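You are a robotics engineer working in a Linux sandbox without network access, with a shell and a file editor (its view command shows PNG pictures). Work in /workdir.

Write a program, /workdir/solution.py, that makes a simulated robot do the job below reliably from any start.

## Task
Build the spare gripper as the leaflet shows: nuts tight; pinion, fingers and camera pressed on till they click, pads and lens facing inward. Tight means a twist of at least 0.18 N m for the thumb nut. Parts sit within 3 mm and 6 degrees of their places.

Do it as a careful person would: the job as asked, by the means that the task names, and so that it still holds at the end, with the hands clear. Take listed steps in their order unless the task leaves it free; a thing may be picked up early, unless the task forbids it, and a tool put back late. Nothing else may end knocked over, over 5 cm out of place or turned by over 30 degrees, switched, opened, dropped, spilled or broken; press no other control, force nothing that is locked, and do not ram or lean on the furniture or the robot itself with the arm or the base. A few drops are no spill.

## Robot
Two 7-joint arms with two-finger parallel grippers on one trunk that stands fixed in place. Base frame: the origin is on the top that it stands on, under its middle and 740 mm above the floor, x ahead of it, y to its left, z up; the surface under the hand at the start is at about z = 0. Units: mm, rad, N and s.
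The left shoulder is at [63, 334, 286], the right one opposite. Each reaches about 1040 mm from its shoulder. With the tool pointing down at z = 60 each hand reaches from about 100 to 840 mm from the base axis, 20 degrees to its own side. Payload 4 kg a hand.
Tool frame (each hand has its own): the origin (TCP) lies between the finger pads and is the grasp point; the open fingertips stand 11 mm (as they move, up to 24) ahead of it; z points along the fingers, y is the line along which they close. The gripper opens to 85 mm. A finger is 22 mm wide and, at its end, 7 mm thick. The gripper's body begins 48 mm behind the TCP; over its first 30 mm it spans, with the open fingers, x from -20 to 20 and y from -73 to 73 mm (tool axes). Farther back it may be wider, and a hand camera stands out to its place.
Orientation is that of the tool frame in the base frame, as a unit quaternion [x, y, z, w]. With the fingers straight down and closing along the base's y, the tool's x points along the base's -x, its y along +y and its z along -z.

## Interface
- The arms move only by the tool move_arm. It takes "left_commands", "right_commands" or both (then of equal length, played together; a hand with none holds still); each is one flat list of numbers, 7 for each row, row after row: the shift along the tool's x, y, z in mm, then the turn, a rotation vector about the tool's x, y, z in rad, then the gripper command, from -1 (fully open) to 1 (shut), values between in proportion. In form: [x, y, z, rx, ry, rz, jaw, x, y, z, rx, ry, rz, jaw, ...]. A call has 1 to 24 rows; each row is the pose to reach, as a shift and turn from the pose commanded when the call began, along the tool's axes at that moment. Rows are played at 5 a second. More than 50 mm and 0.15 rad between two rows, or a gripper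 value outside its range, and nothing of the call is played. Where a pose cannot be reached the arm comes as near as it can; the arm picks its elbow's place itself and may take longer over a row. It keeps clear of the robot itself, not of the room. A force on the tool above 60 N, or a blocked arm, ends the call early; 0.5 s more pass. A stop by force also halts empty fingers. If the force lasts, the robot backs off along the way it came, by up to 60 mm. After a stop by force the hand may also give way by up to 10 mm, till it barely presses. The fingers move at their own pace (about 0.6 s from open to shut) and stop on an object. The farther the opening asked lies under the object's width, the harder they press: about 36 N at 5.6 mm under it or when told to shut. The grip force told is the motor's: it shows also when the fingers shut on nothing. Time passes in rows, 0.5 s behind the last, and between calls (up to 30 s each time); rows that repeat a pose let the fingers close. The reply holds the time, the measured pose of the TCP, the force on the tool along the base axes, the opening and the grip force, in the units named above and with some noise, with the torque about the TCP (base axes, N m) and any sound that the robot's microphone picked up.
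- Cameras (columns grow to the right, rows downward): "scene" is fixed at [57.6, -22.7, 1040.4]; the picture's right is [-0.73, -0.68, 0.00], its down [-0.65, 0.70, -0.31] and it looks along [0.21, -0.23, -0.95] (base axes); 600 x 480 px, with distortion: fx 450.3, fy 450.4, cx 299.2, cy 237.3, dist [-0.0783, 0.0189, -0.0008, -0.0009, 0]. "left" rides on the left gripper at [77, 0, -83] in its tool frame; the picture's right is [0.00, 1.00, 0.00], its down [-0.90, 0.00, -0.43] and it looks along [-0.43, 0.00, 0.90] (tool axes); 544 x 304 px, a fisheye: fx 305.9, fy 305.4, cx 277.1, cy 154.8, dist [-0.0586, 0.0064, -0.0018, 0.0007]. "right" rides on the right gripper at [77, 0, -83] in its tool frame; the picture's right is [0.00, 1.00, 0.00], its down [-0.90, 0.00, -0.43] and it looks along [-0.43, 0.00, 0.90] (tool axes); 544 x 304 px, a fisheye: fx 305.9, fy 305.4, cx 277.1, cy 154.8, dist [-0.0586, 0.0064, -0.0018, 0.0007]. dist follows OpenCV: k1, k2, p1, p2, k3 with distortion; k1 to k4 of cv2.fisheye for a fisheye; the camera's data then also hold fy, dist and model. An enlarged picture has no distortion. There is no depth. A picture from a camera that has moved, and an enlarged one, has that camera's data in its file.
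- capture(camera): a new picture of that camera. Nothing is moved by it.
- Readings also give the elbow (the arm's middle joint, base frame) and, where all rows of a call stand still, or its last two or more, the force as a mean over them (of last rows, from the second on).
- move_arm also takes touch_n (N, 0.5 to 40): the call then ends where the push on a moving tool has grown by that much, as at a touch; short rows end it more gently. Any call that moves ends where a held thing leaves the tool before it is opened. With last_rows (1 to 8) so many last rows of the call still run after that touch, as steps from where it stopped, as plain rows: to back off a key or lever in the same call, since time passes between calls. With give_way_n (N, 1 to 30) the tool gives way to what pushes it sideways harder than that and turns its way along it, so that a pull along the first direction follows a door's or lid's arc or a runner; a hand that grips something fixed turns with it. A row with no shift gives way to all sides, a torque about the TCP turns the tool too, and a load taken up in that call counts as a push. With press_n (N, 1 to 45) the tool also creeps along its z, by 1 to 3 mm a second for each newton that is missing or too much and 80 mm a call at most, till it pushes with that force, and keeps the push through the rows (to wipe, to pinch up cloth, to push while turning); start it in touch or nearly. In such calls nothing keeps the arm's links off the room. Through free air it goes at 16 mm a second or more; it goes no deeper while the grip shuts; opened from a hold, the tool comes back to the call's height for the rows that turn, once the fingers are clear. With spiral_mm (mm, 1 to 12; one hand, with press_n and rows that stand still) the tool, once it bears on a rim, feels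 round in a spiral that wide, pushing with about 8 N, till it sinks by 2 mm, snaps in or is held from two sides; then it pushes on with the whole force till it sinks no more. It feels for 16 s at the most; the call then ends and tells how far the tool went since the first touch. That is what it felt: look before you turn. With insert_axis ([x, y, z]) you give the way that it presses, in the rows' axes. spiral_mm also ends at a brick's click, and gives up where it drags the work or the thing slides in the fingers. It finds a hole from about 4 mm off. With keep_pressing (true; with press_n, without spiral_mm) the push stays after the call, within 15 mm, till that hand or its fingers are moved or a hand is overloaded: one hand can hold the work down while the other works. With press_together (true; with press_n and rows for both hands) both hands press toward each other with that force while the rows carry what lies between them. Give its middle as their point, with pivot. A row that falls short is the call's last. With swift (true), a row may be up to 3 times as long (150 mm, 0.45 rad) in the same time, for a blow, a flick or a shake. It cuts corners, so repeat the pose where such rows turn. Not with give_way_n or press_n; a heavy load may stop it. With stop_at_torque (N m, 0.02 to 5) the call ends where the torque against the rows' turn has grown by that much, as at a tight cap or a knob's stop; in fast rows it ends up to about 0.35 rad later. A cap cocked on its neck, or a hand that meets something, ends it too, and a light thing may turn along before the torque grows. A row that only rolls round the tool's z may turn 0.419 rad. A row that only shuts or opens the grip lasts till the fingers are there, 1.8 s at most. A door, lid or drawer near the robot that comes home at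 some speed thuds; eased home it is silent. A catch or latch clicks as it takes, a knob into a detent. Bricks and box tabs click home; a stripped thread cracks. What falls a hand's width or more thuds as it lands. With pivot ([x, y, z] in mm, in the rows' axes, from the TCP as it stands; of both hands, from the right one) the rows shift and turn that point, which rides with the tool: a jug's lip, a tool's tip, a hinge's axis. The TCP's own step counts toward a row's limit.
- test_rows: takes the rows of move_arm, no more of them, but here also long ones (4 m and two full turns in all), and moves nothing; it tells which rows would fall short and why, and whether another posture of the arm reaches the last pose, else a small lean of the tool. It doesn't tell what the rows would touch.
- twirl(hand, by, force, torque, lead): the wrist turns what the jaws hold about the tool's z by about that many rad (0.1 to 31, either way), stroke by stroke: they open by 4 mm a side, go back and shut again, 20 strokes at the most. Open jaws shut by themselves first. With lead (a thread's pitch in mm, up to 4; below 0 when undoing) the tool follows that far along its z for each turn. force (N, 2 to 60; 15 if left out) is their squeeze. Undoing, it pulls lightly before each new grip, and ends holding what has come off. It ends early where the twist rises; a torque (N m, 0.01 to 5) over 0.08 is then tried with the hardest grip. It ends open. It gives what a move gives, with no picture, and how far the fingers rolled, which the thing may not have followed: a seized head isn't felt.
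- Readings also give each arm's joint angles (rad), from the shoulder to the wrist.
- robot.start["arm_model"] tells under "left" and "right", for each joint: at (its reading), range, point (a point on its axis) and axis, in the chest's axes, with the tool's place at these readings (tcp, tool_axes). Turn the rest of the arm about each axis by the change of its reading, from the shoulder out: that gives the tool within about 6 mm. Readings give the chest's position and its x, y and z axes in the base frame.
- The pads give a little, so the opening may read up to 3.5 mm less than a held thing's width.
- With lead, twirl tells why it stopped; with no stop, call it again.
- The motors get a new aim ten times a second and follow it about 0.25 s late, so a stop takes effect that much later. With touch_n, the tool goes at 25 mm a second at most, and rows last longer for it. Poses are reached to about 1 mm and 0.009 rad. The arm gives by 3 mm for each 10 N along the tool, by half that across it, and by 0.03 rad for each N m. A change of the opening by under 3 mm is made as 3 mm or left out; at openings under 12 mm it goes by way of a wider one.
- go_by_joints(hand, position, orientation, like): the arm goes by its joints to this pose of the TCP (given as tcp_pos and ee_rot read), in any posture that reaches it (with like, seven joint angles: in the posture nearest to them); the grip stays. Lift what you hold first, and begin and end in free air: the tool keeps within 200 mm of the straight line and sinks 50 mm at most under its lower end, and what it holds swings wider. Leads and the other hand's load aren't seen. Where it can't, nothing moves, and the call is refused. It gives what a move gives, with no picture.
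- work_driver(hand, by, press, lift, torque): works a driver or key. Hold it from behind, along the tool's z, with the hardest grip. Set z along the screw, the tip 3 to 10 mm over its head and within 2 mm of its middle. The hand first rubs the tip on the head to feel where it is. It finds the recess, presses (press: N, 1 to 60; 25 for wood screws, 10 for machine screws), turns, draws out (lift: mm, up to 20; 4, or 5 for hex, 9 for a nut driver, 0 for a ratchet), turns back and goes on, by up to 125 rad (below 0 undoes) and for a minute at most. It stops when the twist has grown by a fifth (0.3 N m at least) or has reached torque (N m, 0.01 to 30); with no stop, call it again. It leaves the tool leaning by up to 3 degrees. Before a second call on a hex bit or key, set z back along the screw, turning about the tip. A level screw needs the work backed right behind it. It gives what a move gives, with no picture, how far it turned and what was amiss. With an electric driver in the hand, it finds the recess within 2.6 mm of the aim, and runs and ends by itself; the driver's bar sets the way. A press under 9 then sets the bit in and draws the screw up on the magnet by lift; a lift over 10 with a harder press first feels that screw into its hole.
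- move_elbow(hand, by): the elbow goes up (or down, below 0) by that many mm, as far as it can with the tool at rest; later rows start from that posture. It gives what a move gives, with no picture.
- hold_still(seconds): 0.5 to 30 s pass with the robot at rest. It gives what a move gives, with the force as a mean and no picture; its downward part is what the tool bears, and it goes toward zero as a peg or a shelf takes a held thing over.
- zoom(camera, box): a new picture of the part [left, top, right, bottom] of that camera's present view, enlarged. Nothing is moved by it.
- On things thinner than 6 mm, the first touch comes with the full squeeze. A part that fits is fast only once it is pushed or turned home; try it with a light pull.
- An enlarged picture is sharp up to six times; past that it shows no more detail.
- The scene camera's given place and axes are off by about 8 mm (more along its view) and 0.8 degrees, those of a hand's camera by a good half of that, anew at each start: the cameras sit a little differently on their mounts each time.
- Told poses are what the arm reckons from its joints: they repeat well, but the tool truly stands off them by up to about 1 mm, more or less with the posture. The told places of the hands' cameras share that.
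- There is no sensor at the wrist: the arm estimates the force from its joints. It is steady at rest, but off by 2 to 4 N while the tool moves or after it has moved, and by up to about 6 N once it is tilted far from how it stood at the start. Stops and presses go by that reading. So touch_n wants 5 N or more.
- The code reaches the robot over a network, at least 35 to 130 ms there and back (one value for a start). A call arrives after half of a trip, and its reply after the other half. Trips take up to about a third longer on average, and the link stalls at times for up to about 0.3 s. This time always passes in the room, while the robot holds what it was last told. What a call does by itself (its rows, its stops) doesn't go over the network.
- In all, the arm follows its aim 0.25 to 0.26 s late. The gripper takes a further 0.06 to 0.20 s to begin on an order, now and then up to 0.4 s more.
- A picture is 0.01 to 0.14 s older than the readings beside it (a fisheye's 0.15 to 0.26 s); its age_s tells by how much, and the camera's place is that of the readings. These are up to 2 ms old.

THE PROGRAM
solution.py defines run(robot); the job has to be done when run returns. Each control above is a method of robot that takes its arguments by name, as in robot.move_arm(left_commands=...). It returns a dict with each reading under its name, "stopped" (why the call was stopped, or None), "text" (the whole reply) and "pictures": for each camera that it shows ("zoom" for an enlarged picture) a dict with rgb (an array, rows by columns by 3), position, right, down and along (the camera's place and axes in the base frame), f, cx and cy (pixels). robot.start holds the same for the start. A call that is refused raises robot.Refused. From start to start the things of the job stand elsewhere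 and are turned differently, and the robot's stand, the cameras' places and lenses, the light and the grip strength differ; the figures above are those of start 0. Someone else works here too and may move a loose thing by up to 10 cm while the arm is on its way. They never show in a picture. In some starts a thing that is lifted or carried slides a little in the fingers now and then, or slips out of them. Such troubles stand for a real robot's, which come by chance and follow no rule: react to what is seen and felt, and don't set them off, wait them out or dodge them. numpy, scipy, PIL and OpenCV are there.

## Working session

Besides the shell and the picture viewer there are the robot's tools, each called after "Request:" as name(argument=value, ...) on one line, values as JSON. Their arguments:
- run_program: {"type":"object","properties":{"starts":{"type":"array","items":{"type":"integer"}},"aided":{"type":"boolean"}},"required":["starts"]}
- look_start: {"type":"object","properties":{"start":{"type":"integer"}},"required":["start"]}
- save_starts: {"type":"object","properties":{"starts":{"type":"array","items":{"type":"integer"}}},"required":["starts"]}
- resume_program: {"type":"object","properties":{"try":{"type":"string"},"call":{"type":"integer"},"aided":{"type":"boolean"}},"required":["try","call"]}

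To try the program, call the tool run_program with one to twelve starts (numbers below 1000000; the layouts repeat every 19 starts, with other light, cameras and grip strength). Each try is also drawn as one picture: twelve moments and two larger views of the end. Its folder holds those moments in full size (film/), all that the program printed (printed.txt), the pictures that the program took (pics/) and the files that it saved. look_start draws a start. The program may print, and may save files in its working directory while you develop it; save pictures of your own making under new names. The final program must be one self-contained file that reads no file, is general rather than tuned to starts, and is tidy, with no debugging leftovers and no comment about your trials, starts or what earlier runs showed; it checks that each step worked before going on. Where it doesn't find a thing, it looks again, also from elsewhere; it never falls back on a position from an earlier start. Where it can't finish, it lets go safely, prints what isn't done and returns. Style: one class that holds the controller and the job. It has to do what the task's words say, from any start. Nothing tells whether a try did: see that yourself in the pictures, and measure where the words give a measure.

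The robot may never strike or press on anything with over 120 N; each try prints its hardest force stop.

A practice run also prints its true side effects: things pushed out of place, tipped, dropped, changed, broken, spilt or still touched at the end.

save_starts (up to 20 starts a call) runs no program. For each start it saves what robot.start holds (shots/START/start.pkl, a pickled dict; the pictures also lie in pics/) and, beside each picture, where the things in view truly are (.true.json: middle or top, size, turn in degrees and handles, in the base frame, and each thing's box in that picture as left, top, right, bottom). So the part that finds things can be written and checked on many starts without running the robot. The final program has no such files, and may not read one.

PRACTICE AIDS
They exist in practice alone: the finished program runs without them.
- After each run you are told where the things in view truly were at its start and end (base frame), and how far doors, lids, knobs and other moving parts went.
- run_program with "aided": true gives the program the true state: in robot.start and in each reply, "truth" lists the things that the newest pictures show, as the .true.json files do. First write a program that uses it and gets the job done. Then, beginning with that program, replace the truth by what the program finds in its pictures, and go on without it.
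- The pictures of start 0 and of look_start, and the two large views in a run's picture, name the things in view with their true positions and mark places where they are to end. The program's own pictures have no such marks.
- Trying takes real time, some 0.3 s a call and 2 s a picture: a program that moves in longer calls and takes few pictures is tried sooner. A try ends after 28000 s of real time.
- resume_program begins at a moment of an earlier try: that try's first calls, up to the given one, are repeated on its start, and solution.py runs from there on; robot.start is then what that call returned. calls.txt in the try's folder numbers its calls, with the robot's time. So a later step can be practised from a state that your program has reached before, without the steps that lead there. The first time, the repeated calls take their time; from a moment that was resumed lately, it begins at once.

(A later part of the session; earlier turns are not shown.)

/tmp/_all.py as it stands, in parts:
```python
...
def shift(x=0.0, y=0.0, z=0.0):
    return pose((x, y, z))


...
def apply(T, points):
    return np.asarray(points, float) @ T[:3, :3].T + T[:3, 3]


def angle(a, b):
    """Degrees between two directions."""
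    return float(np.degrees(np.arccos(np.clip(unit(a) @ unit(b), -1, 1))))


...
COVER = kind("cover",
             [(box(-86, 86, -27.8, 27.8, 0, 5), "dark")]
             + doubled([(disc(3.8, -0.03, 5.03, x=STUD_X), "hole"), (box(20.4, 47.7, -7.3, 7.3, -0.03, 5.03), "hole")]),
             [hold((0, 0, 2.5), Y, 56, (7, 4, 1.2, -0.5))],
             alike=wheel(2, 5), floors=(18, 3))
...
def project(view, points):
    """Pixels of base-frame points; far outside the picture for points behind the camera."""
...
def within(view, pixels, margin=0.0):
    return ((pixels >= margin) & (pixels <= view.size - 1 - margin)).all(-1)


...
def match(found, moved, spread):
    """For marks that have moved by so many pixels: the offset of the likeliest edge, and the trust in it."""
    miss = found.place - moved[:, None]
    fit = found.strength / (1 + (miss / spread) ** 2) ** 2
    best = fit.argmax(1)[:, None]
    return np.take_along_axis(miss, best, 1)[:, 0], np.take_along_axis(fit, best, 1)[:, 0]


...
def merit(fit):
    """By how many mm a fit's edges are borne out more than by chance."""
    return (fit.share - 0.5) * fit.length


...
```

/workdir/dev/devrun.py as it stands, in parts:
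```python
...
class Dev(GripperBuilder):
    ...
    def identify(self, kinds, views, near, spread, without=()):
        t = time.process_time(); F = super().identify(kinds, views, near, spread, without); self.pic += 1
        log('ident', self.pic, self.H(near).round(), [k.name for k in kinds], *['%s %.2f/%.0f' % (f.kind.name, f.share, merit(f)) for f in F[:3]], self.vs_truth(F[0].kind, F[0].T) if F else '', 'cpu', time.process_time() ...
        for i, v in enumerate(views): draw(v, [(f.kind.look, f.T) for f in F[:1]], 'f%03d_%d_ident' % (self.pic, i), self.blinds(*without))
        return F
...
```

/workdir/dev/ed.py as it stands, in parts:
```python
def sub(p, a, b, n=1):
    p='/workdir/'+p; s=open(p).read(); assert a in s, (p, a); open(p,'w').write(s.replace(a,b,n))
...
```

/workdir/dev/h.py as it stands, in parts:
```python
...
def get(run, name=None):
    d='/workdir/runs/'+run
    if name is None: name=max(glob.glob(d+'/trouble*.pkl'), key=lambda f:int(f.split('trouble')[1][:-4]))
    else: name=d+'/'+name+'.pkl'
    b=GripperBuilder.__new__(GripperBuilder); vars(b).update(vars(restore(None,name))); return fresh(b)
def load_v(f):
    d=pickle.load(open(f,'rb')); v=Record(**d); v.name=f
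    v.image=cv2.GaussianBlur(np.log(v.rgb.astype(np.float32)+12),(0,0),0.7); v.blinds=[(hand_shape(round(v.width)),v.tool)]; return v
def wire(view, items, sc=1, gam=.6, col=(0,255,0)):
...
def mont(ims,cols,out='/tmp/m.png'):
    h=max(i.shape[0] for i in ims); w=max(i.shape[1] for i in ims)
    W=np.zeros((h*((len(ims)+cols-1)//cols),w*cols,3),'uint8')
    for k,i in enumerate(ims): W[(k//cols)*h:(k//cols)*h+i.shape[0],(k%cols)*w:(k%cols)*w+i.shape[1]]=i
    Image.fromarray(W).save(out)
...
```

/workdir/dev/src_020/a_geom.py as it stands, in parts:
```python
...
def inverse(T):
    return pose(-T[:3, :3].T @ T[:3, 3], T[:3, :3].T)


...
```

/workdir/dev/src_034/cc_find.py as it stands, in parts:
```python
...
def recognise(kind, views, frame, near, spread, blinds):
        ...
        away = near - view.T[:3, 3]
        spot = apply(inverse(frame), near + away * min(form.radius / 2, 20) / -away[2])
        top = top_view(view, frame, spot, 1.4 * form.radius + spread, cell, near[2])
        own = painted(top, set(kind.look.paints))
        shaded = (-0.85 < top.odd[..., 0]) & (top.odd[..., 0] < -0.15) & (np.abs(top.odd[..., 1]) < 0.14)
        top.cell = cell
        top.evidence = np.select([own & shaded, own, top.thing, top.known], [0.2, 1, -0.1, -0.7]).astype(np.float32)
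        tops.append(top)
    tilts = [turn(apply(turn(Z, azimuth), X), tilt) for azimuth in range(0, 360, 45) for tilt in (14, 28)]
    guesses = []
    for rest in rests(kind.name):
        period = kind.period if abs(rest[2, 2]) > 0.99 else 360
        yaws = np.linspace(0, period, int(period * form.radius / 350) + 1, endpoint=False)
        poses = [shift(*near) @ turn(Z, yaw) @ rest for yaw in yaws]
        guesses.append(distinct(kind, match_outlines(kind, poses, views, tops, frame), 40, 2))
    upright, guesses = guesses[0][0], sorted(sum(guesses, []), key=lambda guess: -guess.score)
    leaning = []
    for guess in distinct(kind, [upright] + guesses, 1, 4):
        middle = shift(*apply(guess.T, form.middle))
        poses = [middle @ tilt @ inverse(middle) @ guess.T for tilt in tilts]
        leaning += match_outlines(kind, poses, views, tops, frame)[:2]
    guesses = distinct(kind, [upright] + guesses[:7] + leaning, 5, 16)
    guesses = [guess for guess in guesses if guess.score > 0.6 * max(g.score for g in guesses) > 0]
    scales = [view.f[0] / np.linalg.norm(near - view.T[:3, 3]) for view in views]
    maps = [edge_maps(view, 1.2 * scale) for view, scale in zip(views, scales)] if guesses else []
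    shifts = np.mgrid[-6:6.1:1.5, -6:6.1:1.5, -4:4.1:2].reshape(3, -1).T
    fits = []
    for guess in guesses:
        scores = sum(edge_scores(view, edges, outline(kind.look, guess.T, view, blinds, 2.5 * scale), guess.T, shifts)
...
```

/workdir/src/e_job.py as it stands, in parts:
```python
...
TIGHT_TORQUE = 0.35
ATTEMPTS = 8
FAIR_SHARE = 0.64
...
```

```bash
cd /workdir; cat runs/034_start120/printed.txt; grep -n "ident\|survey\|TROUBLE\|LOCATED\|=====" runs/034_start120/log.txt | awk '/===== cover/{f=1} /===== first nut/{f=0} f' | cut -c1-200 | head -150
```

```text
#120 pinion: the pinion did not come up with the hand
#137 pinion: the pinion is not where it was
#283 cover: the left arm did not come to its posture (stopped: stopped (left hand): the held thing left the tool; the commanded pose is now the measured one)
#396 cover: no cover was found
#505 cover: no cover was found
#617 cover: no cover was found
#731 cover: no cover was found
#849 cover: no cover was found
#1425 The gripper is built.
298:===== cover 459.20
303:ident 68 [203.  88.  21.] ['cover'] cover 0.84/531 cover 0.84/531 cover 0.42/-106 TRUE [-0.6  0.8  1.9] tilt 0 cpu 1.66
305:LOCATED cover [204.23  88.14  19.68] tilt 0 TRUE [-0.6  0.8  1.9] tilt 0
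323:TROUBLE cover: the left arm did not come to its posture (stopped: stopped (left hand): the held thing left the tool; the commanded pose is now the measured one)
329:ident 73 [122.  76.  15.] ['motor', 'cover'] motor 0.66/19 motor 0.68/19 cover 0.06/-60 TRUE [-122.    32.3   25.1] tilt 0 cpu 1.27
330:ident 74 [321. -63.  15.] ['motor', 'cover', 'camera'] camera 0.50/0 camera 0.40/-23 cover 0.30/-30 TRUE [-126.1   63.5    2.8] tilt 0 cpu 1.57
331:ident 75 [246. 100.  15.] ['motor', 'cover'] cover -1.21/-0 cover -1.21/-0 cover -1.21/-0 TRUE [-225.4  206.5   36.3] tilt 48 cpu 0.45
332:survey 72 10 parts
335:ident 77 [125.  66.  15.] ['motor', 'cover'] cover 0.23/-22 motor 0.44/-27 motor 0.40/-28 TRUE [ 26.9 -19.6 -48.8] tilt 48 cpu 1.37
336:survey 76 10 parts
339:survey 78 10 parts
343:survey 79 10 parts
346:ident 81 [246. 102.  15.] ['motor', 'rack', 'cover', 'nut', 'camera'] motor -0.35/-0 motor -0.96/-0 rack -1.19/-0 TRUE [-275.2  150.8   24.9] tilt 0 cpu 1.26
347:survey 80 10 parts
351:survey 82 10 parts
355:ident 84 [245. 102.  15.] ['motor', 'cover'] cover -0.09/-20 cover -0.10/-21 cover -0.45/-45 TRUE [-155.2  165.8    6.1] tilt 48 cpu 0.71
356:ident 85 [136. 110.  15.] ['motor', 'cover', 'nut', 'camera'] cover -0.59/-0 cover -0.57/-0 nut -1.09/-0 TRUE [-9.4 17.6 43.2] tilt 48 cpu 1.49
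357:survey 83 10 parts
363:survey 86 10 parts
369:survey 87 10 parts
374:ident 89 [362. 523.  15.] ['motor', 'cover', 'camera'] camera 0.35/-25 camera 0.24/-49 cover 0.22/-87 TRUE [-607.9 -341.7   -3.6] tilt 0 cpu 1.75
375:ident 90 [244. 100.  15.] ['motor', 'rack', 'cover', 'nut', 'camera'] rack -1.20/-0 rack -1.21/-0 cover -0.59/-0 TRUE [-155.4   82.9   58.7] tilt 0 cpu 1.24
376:ident 91 [325. -56.  15.] ['motor', 'cover', 'nut', 'camera'] camera 0.50/1 nut 0.50/0 cover -0.79/-0 TRUE [-128.    62.9   -5.6] tilt 0 cpu 1.72
377:ident 92 [362. 457.  15.] ['motor', 'cover', 'nut'] motor -1.21/-0 motor -1.20/-0 nut -1.09/-0 TRUE [-568.4 -110.5   22.3] tilt 0 cpu 1.25
378:ident 93 [133. 115.  15.] ['motor', 'rack', 'cover', 'nut', 'camera'] motor 0.10/-0 camera -0.58/-0 camera -0.60/-0 TRUE [-162.7   43.9   24.2] tilt 0 cpu 1.65
379:survey 88 10 parts
385:survey 94 10 parts
391:ident 96 [130.  54.  15.] ['motor', 'cover'] motor 0.39/-34 motor 0.34/-56 cover 0.20/-73 TRUE [-111.1   47.7   25.5] tilt 0 cpu 1.68
392:survey 95 10 parts
395:ident 98 [-266.  534.   15.] ['motor', 'rack', 'cover', 'nut', 'camera'] cover -1.21/-0 cover -0.58/-0 cover 0.03/-12 TRUE [ -30.7 -643.8   11.1] tilt 48 cpu 2.23
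396:ident 99 [-68. 533.  15.] ['motor', 'rack', 'cover', 'nut', 'camera'] cover 0.45/-5 camera 0.41/-7 nut 0.15/-11 TRUE [-302.1 -424.1   44.4] tilt 48 cpu 2.51
397:survey 97 10 parts
402:survey 100 10 parts
406:ident 102 [121.  77.  15.] ['motor', 'cover'] motor 0.59/33 motor 0.52/4 cover 0.20/-44 TRUE [-119.7   34.4   24. ] tilt 0 cpu 1.28
407:ident 103 [482. 532.  15.] ['motor', 'rack', 'cover', 'nut', 'camera'] cover -0.30/-32 rack 0.41/-35 camera 0.28/-39 TRUE [-591.9 -124.    47.1] tilt 48 cpu 2.33
408:ident 104 [316. -59.  15.] ['motor', 'cover', 'nut', 'camera'] cover -1.21/-0 cover -1.21/-0 nut 0.37/-9 TRUE [  4.1 286.5  35.8] tilt 48 cpu 1.54
409:ident 105 [244.  99.  15.] ['motor', 'rack', 'cover', 'nut', 'camera'] rack -0.22/-25 nut -0.08/-25 rack -0.24/-27 TRUE [-298.5  127.7   32.7] tilt 0 cpu 0.85
410:survey 101 10 parts
413:ident 107 [-392.  242.   15.] ['motor', 'cover', 'nut', 'camera'] cover -1.21/-0 cover -1.20/-0 nut -1.07/-0 TRUE [ 214.7 -399.3  -47.7] tilt 48 cpu 1.55
414:survey 106 10 parts
417:ident 109 [120.  62.  15.] ['motor', 'cover'] motor 0.56/16 motor 0.48/-4 cover 0.41/-33 TRUE [-127.2   38.7   19.4] tilt 0 cpu 1.50
418:ident 110 [244.  94.  15.] ['motor', 'rack', 'cover', 'nut', 'camera'] motor -1.21/-0 motor -1.21/-0 rack -1.20/-0 TRUE [-289.7  128.5   26.1] tilt 0 cpu 1.23
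419:ident 111 [ 11. 154.  15.] ['motor', 'cover', 'nut', 'camera'] cover -1.21/-0 nut 0.24/-32 cover -0.83/-40 TRUE [  85.2 -145.6   34.2] tilt 48 cpu 1.11
420:survey 108 10 parts
423:ident 113 [327. -71.  15.] ['motor', 'cover'] motor 0.40/-26 motor 0.36/-31 cover 0.01/-78 TRUE [-172.1  283.9   26.5] tilt 0 cpu 1.08
424:survey 112 10 parts
431:survey 114 10 parts
436:ident 116 [176. -89.  15.] ['motor', 'cover'] cover -1.21/-0 cover -1.21/-0 cover -1.21/-0 TRUE [ 72.9 108.2  36.6] tilt 48 cpu 0.58
437:survey 115 10 parts
438:TROUBLE cover: no cover was found
444:ident 118 [120.  66.  15.] ['motor', 'cover'] cover 0.45/-4 motor 0.47/-6 cover 0.44/-15 TRUE [-30.7  27.5 -47.3] tilt 48 cpu 1.11
445:ident 119 [ 172. -115.   15.] ['motor', 'rack', 'cover', 'nut', 'camera'] camera 0.84/94 camera 0.73/55 cover -1.21/-0 TRUE [0.5 0.5 1. ] tilt 0 cpu 2.26
446:ident 120 [305. -77.  15.] ['finger'] finger 0.90/113 finger 0.73/49 TRUE [0.4 1.3 1.6] tilt 97 cpu 0.46
447:ident 121 [244. 100.  15.] ['motor', 'cover'] motor -1.21/-0 motor -1.21/-0 cover 0.05/-37 TRUE [-222.2  169.5   24.6] tilt 0 cpu 0.58
448:ident 122 [ 16. 141.  15.] ['finger'] finger 0.95/144 finger 0.55/16 TRUE [ 0.1  0.3 -0.5] tilt 93 cpu 0.38
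449:ident 123 [302. -52.  15.] ['motor', 'cover', 'camera'] cover -1.21/-0 cover -1.21/-0 cover -1.21/-0 TRUE [-203.3  314.7   35.4] tilt 48 cpu 1.22
450:ident 124 [276.   7.  15.] ['bracket'] bracket 0.87/46 bracket 0.85/45 bracket 0.54/4 TRUE [0.2 0.2 0.6] tilt 0 cpu 0.64
451:ident 125 [321. -68.  15.] ['motor', 'cover', 'camera'] cover -1.20/-0 cover -1.21/-0 cover -1.20/-0 TRUE [-183.3  328.7   35.6] tilt 48 cpu 1.44
452:survey 117 8 parts
455:ident 127 [-139.  -18.   15.] ['rack', 'nut', 'camera'] nut 0.93/53 rack -0.34/-161 rack -0.45/-177 TRUE [-0.3  0.8 -0.3] tilt 0 cpu 0.89
456:ident 128 [-131.  180.   15.] ['rack', 'nut', 'camera'] nut 0.96/66 nut 0.69/27 rack -0.01/-103 TRUE [-0.2  0.7 -0. ] tilt 0 cpu 0.67
457:survey 126 10 parts
460:ident 130 [119.  61.  15.] ['motor', 'cover'] motor 0.56/15 motor 0.53/7 cover 0.23/-52 TRUE [-126.8   43.    17.5] tilt 0 cpu 1.41
461:ident 131 [314. -49.  15.] ['motor', 'cover', 'nut', 'camera'] cover -0.83/-0 cover -1.20/-0 cover -1.19/-0 TRUE [-40.3 170.8   3. ] tilt 48 cpu 1.67
462:ident 132 [243. 100.  15.] ['motor', 'rack', 'cover', 'nut', 'camera'] cover -1.19/-0 cover -1.21/-0 cover -1.20/-0 TRUE [-68.8  54.3  31.8] tilt 48 cpu 1.09
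463:survey 129 10 parts
468:survey 133 10 parts
472:survey 134 10 parts
476:ident 136 [325. -66.  15.] ['motor', 'cover'] cover 0.23/-39 motor 0.30/-56 motor 0.24/-60 TRUE [-121.8  225.9    7. ] tilt 48 cpu 0.98
477:survey 135 10 parts
480:ident 138 [130.  93.  15.] ['motor', 'cover', 'camera'] cover 0.37/-28 cover 0.26/-57 camera 0.12/-61 TRUE [-34.   30.5   6.4] tilt 48 cpu 1.07
481:ident 139 [244.  98.  15.] ['motor', 'cover', 'nut', 'camera'] cover -0.62/-0 cover -0.60/-0 nut -0.41/-13 TRUE [-95.7 152.7  30.3] tilt 48 cpu 1.09
482:ident 140 [364. 424.  15.] ['motor', 'cover', 'nut'] motor -1.21/-0 motor -1.21/-0 nut -1.09/-0 TRUE [-533.3  -61.6   18.7] tilt 0 cpu 1.10
483:survey 137 10 parts
489:survey 141 10 parts
495:ident 143 [ 72. 110.  15.] ['motor', 'cover'] cover 0.61/43 cover 0.60/40 motor 0.57/22 TRUE [-29.1 -51.   31.3] tilt 48 cpu 1.38
496:survey 142 10 parts
500:ident 145 [-211.  527.   15.] ['motor', 'rack', 'cover', 'nut', 'camera'] cover 0.42/-21 cover 0.40/-25 cover 0.23/-28 TRUE [ -92.7 -610.2   47.6] tilt 48 cpu 2.40
501:ident 146 [-386.  448.   15.] ['motor', 'cover', 'nut'] cover -1.21/-0 cover -0.59/-0 cover -0.77/-0 TRUE [  27.4 -685.1   34.8] tilt 48 cpu 1.10
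502:survey 144 10 parts
505:survey 147 10 parts
508:ident 149 [120.  72.  15.] ['motor', 'cover'] motor 0.49/-2 motor 0.43/-18 cover 0.25/-46 TRUE [-124.2   31.1   29.1] tilt 0 cpu 1.19
509:ident 150 [246. 101.  15.] ['motor', 'cover', 'camera'] motor -1.21/-0 motor -0.60/-0 cover -1.21/-0 TRUE [-269.7  139.7   20.6] tilt 0 cpu 0.76
510:survey 148 10 parts
513:ident 152 [325. -70.  15.] ['motor', 'cover', 'camera'] cover -1.21/-0 cover -1.21/-0 cover -1.21/-0 TRUE [-182.2  369.7   36. ] tilt 48 cpu 1.08
514:survey 151 10 parts
518:survey 153 10 parts
522:survey 154 10 parts
525:ident 156 [125.  65.  15.] ['motor', 'cover'] motor 0.47/-7 motor 0.45/-15 cover 0.36/-20 TRUE [-132.    43.6   24.1] tilt 0 cpu 1.14
526:ident 157 [246. 106.  15.] ['motor', 'cover', 'camera'] motor 0.13/-10 motor 0.10/-11 camera -0.14/-12 TRUE [-220.   117.    26.8] tilt 0 cpu 1.15
527:survey 155 10 parts
530:ident 159 [318. -56.  15.] ['motor', 'cover', 'camera'] camera 0.45/-12 camera 0.42/-23 motor 0.34/-69 TRUE [-127.6   62.9   -4.4] tilt 0 cpu 1.60
531:ident 160 [246. 100.  15.] ['motor', 'cover', 'nut', 'camera'] cover -1.18/-0 cover -1.21/-0 cover -1.20/-0 TRUE [-94.8 129.3   6.9] tilt 48 cpu 0.56
532:survey 158 10 parts
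537:survey 161 10 parts
542:survey 162 10 parts
545:ident 164 [323. -57.  15.] ['motor', 'cover', 'nut', 'camera'] nut 0.50/0 nut 0.37/-0 camera 0.43/-14 TRUE [-273.2  390.5   -0.2] tilt 0 cpu 1.68
546:ident 165 [361. 512.  15.] ['motor', 'cover', 'nut', 'camera'] nut -0.54/-0 nut -1.06/-0 camera 0.30/-15 TRUE [-582.5   81.4   -1.2] tilt 0 cpu 1.77
547:ident 166 [364. 473.  15.] ['motor', 'cover', 'nut'] motor -0.57/-0 motor -1.21/-0 nut -1.09/-0 TRUE [-593.  -126.7   20.4] tilt 0 cpu 1.26
548:survey 163 10 parts
549:TROUBLE cover: no cover was found
555:ident 168 [ 172. -113.   15.] ['motor', 'rack', 'cover', 'nut', 'camera'] camera 0.82/58 camera 0.72/40 rack -1.21/-0 TRUE [-1.4  1.   0.4] tilt 0 cpu 2.01
556:ident 169 [122.  76.  15.] ['motor', 'cover'] motor 0.49/-2 motor 0.45/-8 cover 0.11/-46 TRUE [-118.5   37.    20. ] tilt 0 cpu 1.11
557:ident 170 [307. -75.  15.] ['finger'] finger 0.86/115 finger 0.57/21 TRUE [-0.9  1.6  2.2] tilt 97 cpu 0.49
558:ident 171 [320. -63.  15.] ['motor', 'cover', 'camera'] camera 0.47/-8 motor 0.36/-31 motor 0.37/-35 TRUE [-128.2   64.1    0.4] tilt 0 cpu 1.36
559:ident 172 [246. 101.  15.] ['motor', 'cover', 'camera'] cover -1.21/-0 cover -1.21/-0 cover -1.21/-0 TRUE [-250.   181.9   36.2] tilt 48 cpu 0.49
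560:survey 167 6 parts
563:ident 174 [-11. 124.  15.] ['finger'] finger 0.87/108 finger 0.44/-18 TRUE [-1.3  1.2 -0.2] tilt 93 cpu 0.50
564:ident 175 [-129.  181.   15.] ['rack', 'nut', 'camera'] nut 0.93/59 nut 0.56/12 rack -0.56/-0 TRUE [-2.2  1.9 -0.6] tilt 0 cpu 0.60
565:ident 176 [-142.  -14.   15.] ['rack', 'nut', 'camera'] nut 0.93/49 nut 0.60/18 camera 0.10/-38 TRUE [-2.7  1.8 -0.5] tilt 0 cpu 1.16
566:survey 173 9 parts
570:survey 177 9 parts
575:survey 178 9 parts
578:ident 180 [246. 104.  15.] ['motor', 'rack', 'cover', 'nut', 'camera'] rack -1.20/-0 cover -1.20/-0 cover -1.21/-0 TRUE [-255.2  165.8   67.4] tilt 0 cpu 1.19
579:ident 181 [325. -50.  15.] ['motor', 'cover', 'nut', 'camera'] nut -0.76/-0 cover 0.02/-16 camera 0.25/-23 TRUE [-306.6  322.8    0.8] tilt 0 cpu 1.76
580:survey 179 9 parts
583:ident 183 [-235.  532.   15.] ['motor', 'rack', 'cover', 'nut', 'camera'] cover 0.33/-25 nut 0.16/-28 cover 0.38/-30 TRUE [ -71.7 -651.3   42.7] tilt 48 cpu 2.71
584:survey 182 9 parts
587:ident 185 [135.  46.  15.] ['motor', 'cover'] motor 0.51/5 motor 0.49/-4 cover 0.26/-59 TRUE [-126.2   49.5   23.6] tilt 0 cpu 1.47
588:ident 186 [296. -29.  15.] ['bracket'] bracket 0.92/91 bracket 0.91/88 bracket 0.82/63 TRUE [-2.7 11.8  4.3] tilt 0 cpu 0.85
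589:survey 184 10 parts
593:survey 187 10 parts
600:survey 188 10 parts
604:survey 189 10 parts
609:ident 191 [364. 527.  15.] ['motor', 'cover', 'camera'] camera 0.30/-30 camera 0.27/-50 cover 0.26/-78 TRUE [-601.  -345.4   -6.1] tilt 0 cpu 1.64
610:ident 192 [325. -54.  15.] ['motor', 'cover', 'nut', 'camera'] cover -1.19/-0 cover -1.21/-0 cover -1.21/-0 TRUE [-58.7 153.8   2.4] tilt 48 cpu 1.57
611:ident 193 [244. 100.  15.] ['motor', 'rack', 'cover', 'nut', 'camera'] cover -0.59/-0 cover -0.60/-0 cover -0.64/-0 TRUE [-40.1  45.1  32.8] tilt 48 cpu 1.09
612:ident 194 [363. 448.  15.] ['motor', 'cover'] motor -1.20/-0 motor -1.20/-0 cover 0.07/-30 TRUE [-544.1  -79.9   18.7] tilt 0 cpu 1.08
613:ident 195 [134. 116.  15.] ['motor', 'rack', 'cover', 'nut', 'camera'] motor -0.58/-0 rack 0.22/-0 rack -0.60/-0 TRUE [-152.2   38.1   23.9] tilt 0 cpu 1.74
614:survey 190 10 parts
619:survey 196 10 parts
625:survey 197 10 parts
629:survey 198 10 parts
634:survey 199 10 parts
638:ident 201 [329. -71.  15.] ['motor', 'cover', 'camera'] camera 0.37/-23 motor 0.41/-27 camera 0.34/-30 TRUE [-134.4   87.6   -0.1] tilt 0 cpu 1.53
639:survey 200 10 parts
642:ident 203 [120.  77.  15.] ['motor', 'cover'] motor 0.45/-8 motor 0.44/-14 cover 0.19/-36 TRUE [-118.    36.2   22.9] tilt 0 cpu 1.17
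643:ident 204 [481. 532.  15.] ['motor', 'rack', 'cover', 'nut', 'camera'] cover -1.21/-0 cover -1.20/-0 camera 0.29/-28 TRUE [-557.5 -104.    26.5] tilt 48 cpu 2.37
644:ident 205 [317. -59.  15.] ['motor', 'cover', 'nut', 'camera'] nut 0.70/16 cover -1.20/-0 cover -0.58/-0 TRUE [-273.6  390.    -2.2] tilt 0 cpu 1.54
645:ident 206 [244. 100.  15.] ['motor', 'rack', 'cover', 'nut', 'camera'] cover -1.09/-0 camera -0.67/-0 camera -0.53/-0 TRUE [-239.9  116.1  -32.3] tilt 48 cpu 1.17
646:survey 202 10 parts
651:survey 207 10 parts
656:ident 209 [141.  38.  15.] ['motor', 'cover'] motor 0.45/-17 motor 0.45/-23 cover 0.38/-56 TRUE [-117.7   44.7   26.3] tilt 0 cpu 1.60
657:ident 210 [238. 110.  15.] ['motor', 'cover'] cover 0.66/6 cover 0.35/-20 cover -0.11/-39 TRUE [-64.7  65.8  22.9] tilt 48 cpu 1.04
658:survey 208 10 parts
661:ident 212 [122.  67.  15.] ['motor', 'cover'] motor 0.51/2 cover 0.37/-18 cover 0.30/-20 TRUE [-131.5   34.3   24.5] tilt 0 cpu 1.19
662:ident 213 [244.  93.  15.] ['motor', 'cover'] cover -1.21/-0 cover -0.59/-0 cover -1.21/-0 TRUE [-65.9  31.8  11.2] tilt 48 cpu 0.54
663:survey 211 10 parts
664:TROUBLE cover: no cover was found
670:ident 215 [120.  66.  15.] ['motor', 'cover'] cover 0.48/-6 motor 0.48/-10 cover 0.35/-12 TRUE [-21.8  22.5 -49.3] tilt 48 cpu 1.17
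```

```bash
cd /workdir; cat dev/s_drop.py; python dev/s_drop.py 027 029 030 031 034 2>&1 | cut -c1-220
```

```text
import re,glob,sys,numpy as np
n=0;runs=0;withdrop=0
for d in sorted(sum([glob.glob('/workdir/runs/%s_*'%a) for a in sys.argv[1:]],[])):
    try: L=open(d+'/log.txt').read().split('\n')
    except: continue
    if not L[0].startswith('===== getting'): continue
    runs+=1; pick=None; last=None; step=None; k=0
    for i,l in enumerate(L):
        if l.startswith('====='): step=' '.join(l.split()[1:-1])
        m=re.match(r'  #(\d+) ([\d.]+) (\w+) (\w) (\{.*?\})? ?\[(.*?)\] lean (\d+).* w ([\d.]+) g ([\d.]+)',l)
        if m:
            cur=(float(m[2]),np.array([float(x) for x in m[6].split()]),m[3])
            if "'touch_n': 18" in l: pick=last
            last=cur
        if l.startswith('TROUBLE') and re.search('not come up|held thing left|slipped out',l) and pick:
            nxt=next((x for x in L[i:] if x.startswith('LOCATED')),'')
            k+=1; print(d.split('/')[-1],step.ljust(13),'dt %4.1f'%(last[0]-pick[0]),last[2],'at',last[1].round().astype(int),'moved',(last[1]-pick[1]).round().astype(int),'->',re.sub(r' +',' ',nxt[8:].split('TRUE')[0]))
    n+=k; withdrop+=k>0
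print(runs,withdrop,n)
027_start57 second finger dt  1.3 move_ at [ 27   0 137] moved [0 0 1] -> finger [-79.24 180.12 34.75] tilt 0 
027_start63 second finger dt  8.6 go_by at [190 -17 148] moved [-116   60  118] -> finger [ 237.27 -121.02 7.64] tilt 105 
027_start68 first finger  dt 66.3 go_by at [ 290 -231  107] moved [254 -75  82] -> finger [ 30.86 133.91 16.46] tilt 98 
029_start79 pinion        dt  1.8 move_ at [-11 152  49] moved [ 3  2 19] -> pinion [-17. 152.89 6.08] tilt 0 
029_start79 first finger  dt 11.9 go_by at [ 28 197 107] moved [101  68  72] -> finger [313.29 96.58 11.61] tilt 92 
029_start79 second finger dt  6.2 go_by at [367 -55 106] moved [-1 -6 75] -> finger [368.13 -48.62 8.16] tilt 106 
029_start79 second finger dt 10.4 go_by at [273 140 112] moved [-44 276  89] -> finger [232.15 211.71 11.99] tilt 88 
030_start102 motor         dt  2.6 move_ at [ 17 136 105] moved [ 0  0 55] -> motor [ 23.03 131.68 30.29] tilt 0 
030_start106 second finger dt 11.3 go_by at [393 -63 119] moved [ 359 -189   88] -> finger [519.52 54.34 11.71] tilt 89 
030_start98 first rack    dt  3.2 move_ at [ 24 158 121] moved [ 3  5 75] -> rack [-262.18 -213.25 16.78] tilt 0 
030_start98 second nut    dt  5.0 go_by at [-190 -338  152] moved [ -93 -118  126] -> 
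030_start99 first nut     dt  3.9 go_by at [-154  232  102] moved [ 0  0 75] -> nut [-293.36 -93.24 9.43] tilt 3 
031_start108 camera        dt  5.5 go_by at [ 216 -110  124] moved [ 7 29 93] -> camera [ 214.54 -117.34 15.26] tilt 0 
031_start113 first finger  dt  7.0 go_by at [ 15 120 154] moved [ -8 -66  95] -> finger [ 15.16 124.14 41.68] tilt 0 
031_start114 pinion        dt  4.6 go_by at [-196  143  106] moved [35 -6 77] -> pinion [-196.08 195.25 5.84] tilt 1 
031_start114 second finger dt  3.2 move_ at [170  16 109] moved [ 1 -3 76] -> finger [154.77 26.65 16.71] tilt 92 
034_start119 motor         dt  2.7 move_ at [-304   36  106] moved [ 0  0 56] -> motor [-306.97 38.81 27.55] tilt 9 
034_start119 motor         dt  3.1 move_ at [-312   35  125] moved [ 0 -3 78] -> motor [-318.8 -4.56 19.38] tilt 90 
034_start120 pinion        dt  2.8 move_ at [-243   83  102] moved [ 1  1 70] -> pinion [-237.64 93.77 11.57] tilt 0 
034_start120 cover         dt  7.1 go_by at [ 53  10 177] moved [-152  -78  144] -> cover [55.73 49.15 53.92] tilt 48 
034_start123 motor         dt  3.3 move_ at [-179  234  116] moved [ 1  0 75] -> motor [-80.84 205.36 16.76] tilt 91 
034_start123 pinion        dt  1.8 move_ at [-303  -30   50] moved [-4  2 19] -> pinion [-307.42 -43.46 5.78] tilt 0 
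034_start128 first rack    dt  7.1 go_by at [-52  54 143] moved [  84 -128  105] -> rack [-277.9 206.16 17.69] tilt 0 
034_start128 first rack    dt  5.6 go_by at [-254  154  141] moved [ 58 -46 103] -> rack [-40.03 112.29 15.18] tilt 130 
60 15 24
```

```bash
cd /workdir; export OMP_NUM_THREADS=1 OPENBLAS_NUM_THREADS=1; cat > /tmp/t13.py <<'E'
exec(open('/workdir/dev/h.py').read())
import re
from multiprocessing import Pool
print=builtins.print
d='/workdir/runs/034_start120/'
L=[l for l in open(d+'log.txt') if l.startswith('ident')]
C=[]
for l in L:
    m=re.match(r'ident (\d+) \[(.*?)\] (\[.*?\])',l); near=np.array([float(x) for x in m[2].split()])
    if int(m[1])>70 and 'cover' in m[3] and np.linalg.norm(near[:2]-(95,65))<55 and len(glob.glob(d+'f%03d_*ident.v'%int(m[1])))==1: C.append((int(m[1]),near))
def job(a):
    n,near=a
    b=get('034_start120','trouble396'); v=load_v(d+'f%03d_0_ident.v'%n); t=time.process_time()
    F=b.identify([COVER],[v],apply(b.housing.T,near),50)
    s='%d %s %.1fs '%(n,near,time.process_time()-t)+' | '.join('%.2f/%.0f %s %.0f'%(f.share,merit(f),apply(inverse(b.housing.T)@f.T,COVER.form.middle).round(),angle(f.T[:3,2],Z)) for f in F[:2])
    return s,wire(v,[(COVER.look,f.T) for f in F[:1]],sc=240/v.size[0])
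if __name__=='__main__':
    with Pool(2) as p: R=p.map(job,C[:24])
    for s,_ in R: print(s)
    mont([r[1] for r in R],6)
E
python /tmp/t13.py
```

```text
73 [122.  76.  15.] 0.9s 0.08/-58 [ 83. 122.  46.] 82 | 0.16/-62 [82. 34. 31.] 87
77 [125.  66.  15.] 0.9s 0.06/-29 [20. 41. 90.] 90 | 0.11/-33 [ 19.  45. 104.] 90
96 [130.  54.  15.] 1.2s 0.21/-63 [102.  17.  50.] 73 | 0.14/-66 [181.   2.  10.] 38
102 [121.  77.  15.] 0.8s 0.22/-67 [80. 27. 45.] 86 | 0.21/-69 [75. 29. 33.] 89
109 [120.  62.  15.] 1.0s 0.41/-34 [79. 60. 51.] 60 | 0.28/-72 [36. 46.  3.] 1
118 [120.  66.  15.] 0.8s 0.50/-1 [60. 49. 11.] 38 | 0.49/-4 [101.  52. 105.] 76
130 [119.  61.  15.] 1.1s 0.38/-45 [67. 66. 46.] 91 | 0.22/-54 [73. 23.  3.] 28
138 [130.  93.  15.] 0.7s 0.34/-35 [101.  52.  47.] 72 | 0.23/-66 [83. 49. 27.] 75
143 [ 72. 110.  15.] 1.0s 0.60/40 [ 36. 113.  22.] 31 | 0.53/7 [ 14. 103.  23.] 1
149 [120.  72.  15.] 0.9s 0.14/-71 [58. 66. 32.] 89 | 0.22/-93 [56. 61. 46.] 98
156 [125.  65.  15.] 0.8s 0.30/-34 [58. 33.  6.] 17 | 0.21/-37 [103.  71.  87.] 68
169 [122.  76.  15.] 0.9s 0.26/-38 [141.  68.  85.] 102 | 0.13/-42 [ 83. 125.  34.] 76
185 [135.  46.  15.] 1.1s 0.25/-70 [47. 43. 46.] 80 | 0.24/-74 [99. 19. 29.] 93
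203 [120.  77.  15.] 0.8s 0.15/-41 [ 67. 119.  34.] 85 | 0.07/-48 [164. 134.  43.] 116
209 [141.  38.  15.] 1.2s 0.44/-18 [124.  32.   6.] 6 | 0.32/-60 [48. 15. 46.] 108
212 [122.  67.  15.] 0.8s 0.63/8 [116.  37. 106.] 117 | 0.52/1 [58. 80. 17.] 23
215 [120.  66.  15.] 0.8s 0.49/-3 [ 89.  50. 106.] 77 | 0.34/-13 [ 93.  54. 104.] 90
226 [118.  61.  15.] 1.1s 0.38/-44 [59. 63. 49.] 87 | 0.26/-53 [69. 25. 10.] 26
235 [128.  91.  15.] 0.6s 0.07/-62 [50. 45.  6.] 30 | -0.04/-98 [45. 37. 22.] 11
241 [ 95. 111.  15.] 0.9s 0.58/18 [ -3. 129.   8.] 5 | 0.55/16 [19. 99. 25.] 4
247 [120.  72.  15.] 0.9s 0.12/-53 [57. 67. 43.] 89 | 0.21/-81 [49. 56.  2.] 31
254 [120.  62.  15.] 0.8s 0.40/-24 [62. 40. 24.] 28 | 0.35/-34 [58. 34.  8.] 18
268 [123.  76.  15.] 0.9s 0.18/-42 [148.  69.  87.] 102 | -0.12/-48 [73. 28. 49.] 106
276 [108.  75.  15.] 0.8s 0.14/-24 [62. 33.  8.] 15 | 0.22/-36 [65. 40. 25.] 26
```

View /tmp/m.png

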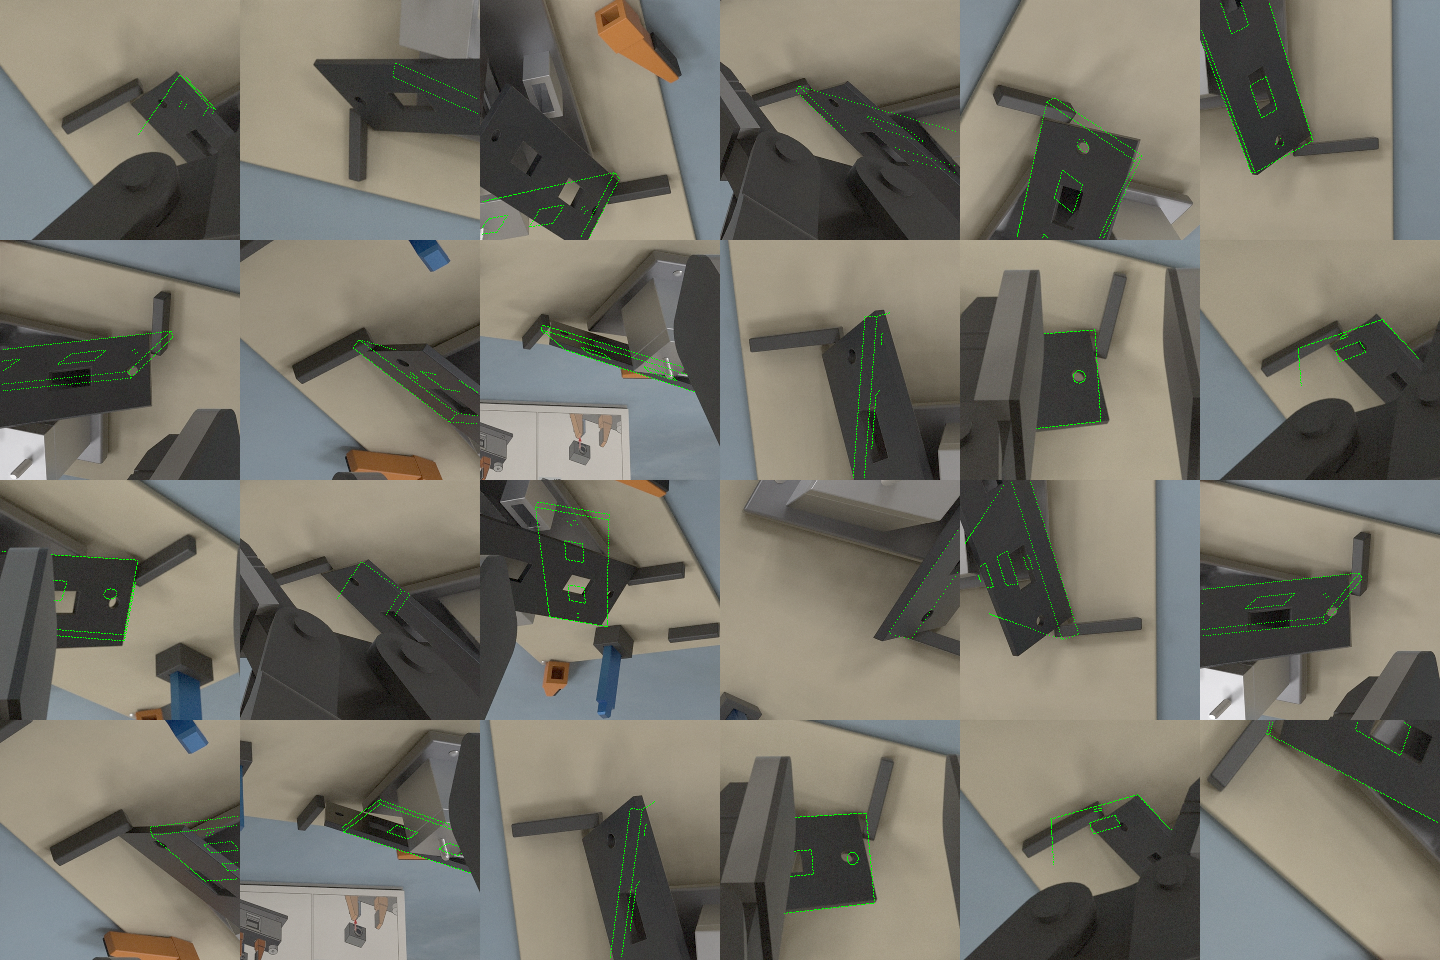

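```bash
cd /workdir; export OMP_NUM_THREADS=1 OPENBLAS_NUM_THREADS=1; python - <<'E'
exec(open('dev/ed.py').read())
sub('src/cc_find.py','''for tilt in (14, 28)]''','''for tilt in (14, 28, 44)]''')
sub('src/cc_find.py','''        leaning += match_outlines''','''        poses = [shift(z=max(near[2] - 3 - apply(T, form.corners)[:, 2].min(), 0)) @ T for T in poses]
        leaning += match_outlines''')
E
python /tmp/t13.py
cat > /tmp/t14.py <<'E'
exec(open('/workdir/dev/h.py').read())
import re
from multiprocessing import Pool
print=builtins.print
d='/workdir/runs/034_start120/'
def job(f):
    b=get('034_start120','trouble396'); v=load_v(f); t=time.process_time()
    c=apply(b.housing.T,[55.7,49,54])
    if not within(v,project(v,c[None]),30)[0]: return None
    F=b.identify([COVER],[v],apply(b.housing.T,[110,70,15]),50)
    s='%s %.1fs '%(f[-12:],time.process_time()-t)+' | '.join('%.2f/%.0f %s %.0f'%(f.share,merit(f),apply(inverse(b.housing.T)@f.T,COVER.form.middle).round(),angle(f.T[:3,2],Z)) for f in F[:2])
    im=wire(v,[(COVER.look,f.T) for f in F[:1]]); p=project(v,c[None])[0].astype(int); im=np.pad(im,((120,120),(120,120),(0,0)))[p[1]:p[1]+240,p[0]:p[0]+240]
    return s,im
if __name__=='__main__':
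    fs=[f for f in sorted(glob.glob(d+'f*_wide.v')) if 71<int(f[-10:-7])<200]
    with Pool(2) as p: R=[r for r in p.map(job,fs) if r][:24]
    for s,_ in R: print(s)
    mont([r[1] for r in R],6)
E
python /tmp/t14.py
```

```text
73 [122.  76.  15.] 0.9s 0.02/-50 [87. 23. 65.] 88 | -0.05/-64 [ 80. 121.  57.] 63
77 [125.  66.  15.] 1.0s 0.69/73 [60. 50. 47.] 47 | 0.62/48 [54. 48. 56.] 48
96 [130.  54.  15.] 1.2s 0.21/-75 [81.  7. 24.] 16 | 0.17/-76 [64. 12. 64.] 77
102 [121.  77.  15.] 0.9s 0.28/-47 [111.  21.  85.] 90 | 0.25/-51 [151.  39.  82.] 114
109 [120.  62.  15.] 1.1s 0.25/-30 [159.  96.  87.] 105 | 0.32/-57 [36. 52.  8.] 11
118 [120.  66.  15.] 0.9s 0.80/142 [56. 49. 48.] 47 | 0.49/-4 [101.  52. 105.] 76
130 [119.  61.  15.] 1.1s 0.36/-20 [153. 114.  72.] 104 | 0.33/-21 [161. 124.  92.] 101
138 [130.  93.  15.] 0.7s 0.17/-50 [94. 32. 23.] 41 | 0.31/-51 [124.  44.  60.] 74
143 [ 72. 110.  15.] 1.0s 0.53/7 [ 14. 103.  23.] 1 | 0.53/7 [ -1. 126.   9.] 4
149 [120.  72.  15.] 0.9s 0.71/78 [55. 49. 52.] 48 | 0.65/61 [55. 52. 37.] 46
156 [125.  65.  15.] 0.8s 0.26/-41 [56. 35.  5.] 5 | 0.26/-48 [55. 42. 35.] 12
169 [122.  76.  15.] 0.9s 0.26/-38 [141.  68.  85.] 102 | 0.08/-63 [ 87. 123.  47.] 76
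185 [135.  46.  15.] 1.2s 0.32/-46 [64. 89. 62.] 48 | 0.25/-68 [77. 58. 54.] 73
203 [120.  77.  15.] 0.9s 0.00/-46 [148. 109.  95.] 85 | 0.14/-56 [162. 132.  52.] 131
209 [141.  38.  15.] 1.3s 0.39/-45 [33. 50. 65.] 45 | 0.36/-53 [36. 58. 57.] 57
212 [122.  67.  15.] 0.8s 0.55/8 [54. 57. 40.] 41 | 0.41/-15 [54. 65. 20.] 41
215 [120.  66.  15.] 0.9s 0.79/139 [56. 49. 46.] 46 | 0.49/-3 [ 89.  50. 106.] 77
226 [118.  61.  15.] 1.1s 0.34/-21 [165. 125.  88.] 102 | 0.33/-23 [150. 108.  76.] 104
235 [128.  91.  15.] 0.7s 0.24/-33 [108.  33.  45.] 53 | -0.04/-93 [102.  37.  46.] 27
241 [ 95. 111.  15.] 1.0s 0.58/18 [ -3. 129.   8.] 5 | 0.55/16 [19. 99. 25.] 4
247 [120.  72.  15.] 1.0s 0.70/74 [55. 49. 52.] 48 | 0.62/44 [53. 51. 40.] 46
254 [120.  62.  15.] 0.9s 0.31/-52 [58. 40. 23.] 17 | 0.30/-53 [55. 41. 33.] 12
268 [123.  76.  15.] 1.0s 0.18/-42 [148.  69.  87.] 102 | 0.11/-61 [71. 28. 58.] 49
276 [108.  75.  15.] 0.9s 0.25/-33 [70. 44. 31.] 24 | 0.25/-34 [62. 46. 45.] 30
/f078_wide.v 0.7s -0.59/-0 [ 20. 122.   3.] 0 | 0.47/-5 [20. 24. 52.] 46
/f083_wide.v 0.6s 0.71/63 [150. 153.  45.] 47 | 0.12/-24 [100.  39.  36.] 62
/f086_wide.v 0.7s -1.21/-0 [157. 158.  20.] 0 | -1.21/-0 [145. 178.  20.] 0
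/f094_wide.v 0.8s 0.71/58 [251.  31.  26.] 16 | -0.53/-0 [206. 109.   7.] 0
/f100_wide.v 1.0s 0.52/5 [ 5. 32. 29.] 45 | 0.24/-0 [-48. 107.  11.] 1
/f108_wide.v 1.1s 0.59/58 [47. 55. 23.] 4 | 0.53/16 [78. 78. 61.] 50
/f114_wide.v 0.7s -0.42/-0 [245. 154.  22.] 0 | -0.35/-0 [193. 108.  38.] 14
/f117_wide.v 0.7s 0.74/129 [55. 49. 45.] 46 | 0.60/48 [54. 50. 47.] 43
/f129_wide.v 1.0s 0.62/74 [47. 54. 22.] 10 | 0.65/20 [158. 125.  92.] 104
/f133_wide.v 0.6s -0.87/-0 [27. 36. 37.] 48 | 0.36/-46 [154.  70.  57.] 33
/f137_wide.v 0.7s 0.48/-5 [105.  26.  34.] 42 | 0.48/-6 [115.  37.  58.] 28
/f141_wide.v 0.8s -0.46/-0 [176. 161.   8.] 1 | -0.47/-0 [143. 140.  14.] 28
/f142_wide.v 0.9s 0.60/29 [98. 47. 54.] 30 | 0.58/27 [ 36. 103.  22.] 1
/f147_wide.v 1.1s 0.49/-2 [103.  27.  46.] 105 | 0.44/-15 [119.  19.  36.] 133
/f148_wide.v 0.8s 0.66/71 [51. 53. 32.] 45 | 0.63/61 [56. 49. 48.] 43
/f155_wide.v 0.8s 0.69/74 [56. 48. 49.] 19 | 0.71/69 [65. 58. 77.] 59
/f177_wide.v 0.7s -1.20/-0 [ 31. 122.   3.] 0 | -1.21/-0 [16. 72. 27.] 90
/f184_wide.v 1.2s 0.56/24 [26. 62. 59.] 81 | 0.56/24 [49. 67. 63.] 73
/f187_wide.v 0.9s -0.53/-0 [118.  97.  22.] 0 | -0.45/-0 [77. 33. 20.] 0
/f196_wide.v 0.7s 0.73/65 [250.  28.  27.] 16 | -0.24/-0 [188.  95.  36.] 14
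/f198_wide.v 0.9s -0.53/-0 [-1. 42. 24.] 12 | 0.47/-4 [-49.  90.  24.] 5
```

View /tmp/m.png

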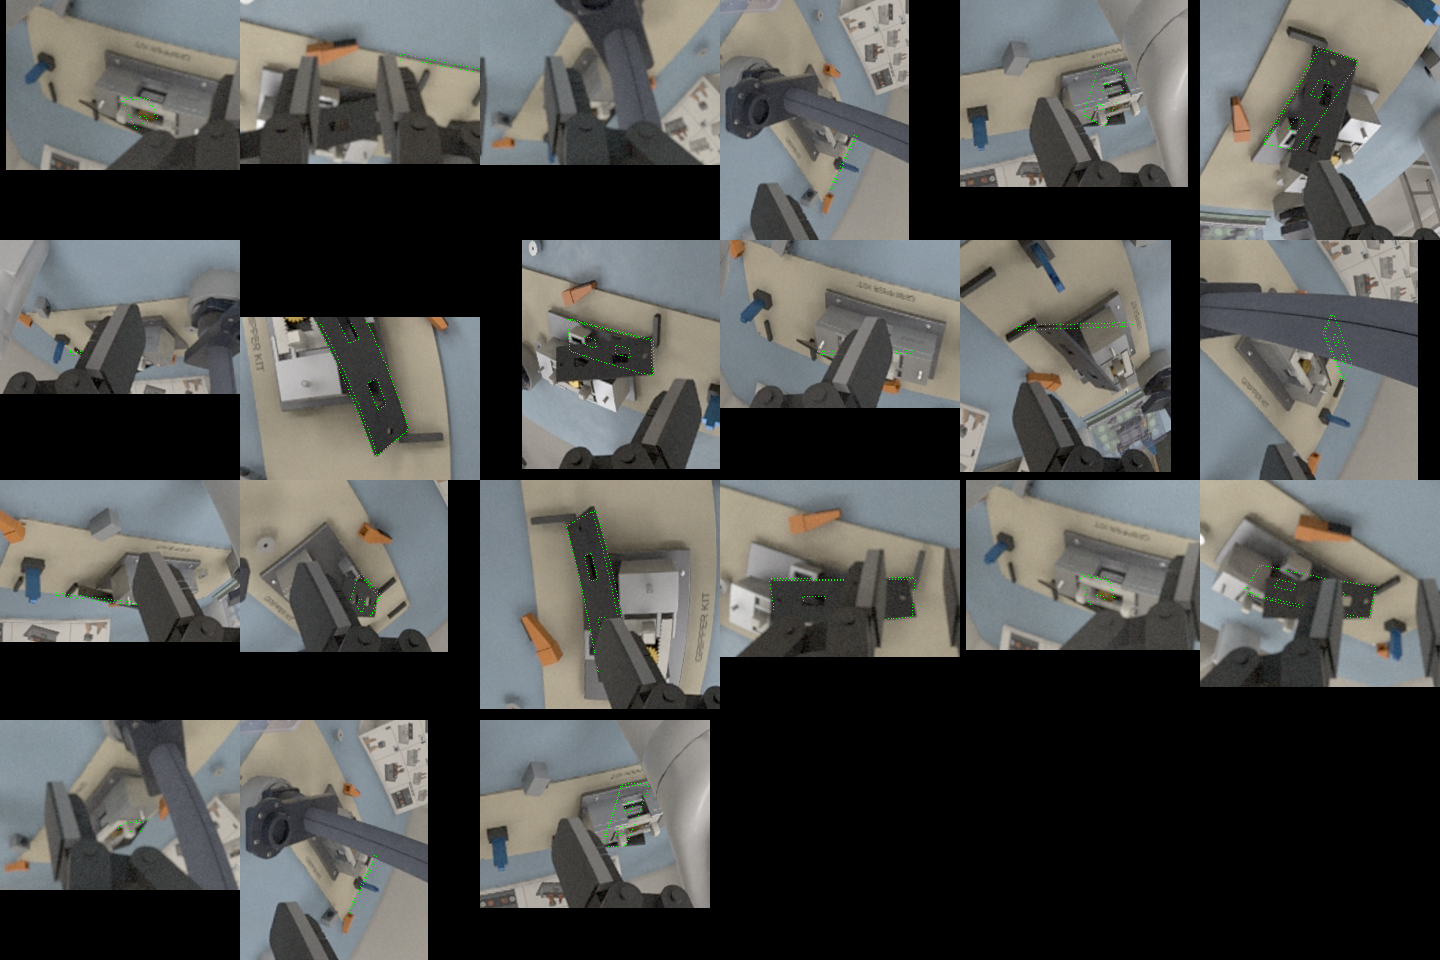

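```bash
cd /workdir; sed -i 's/^ATTEMPTS = 8/ATTEMPTS = 12/' src/e_job.py; cp -r src dev/src_041; python dev/build.py devrun.py x1.py; awk 'length>120' src/*.py
```

```text
(no output)
```

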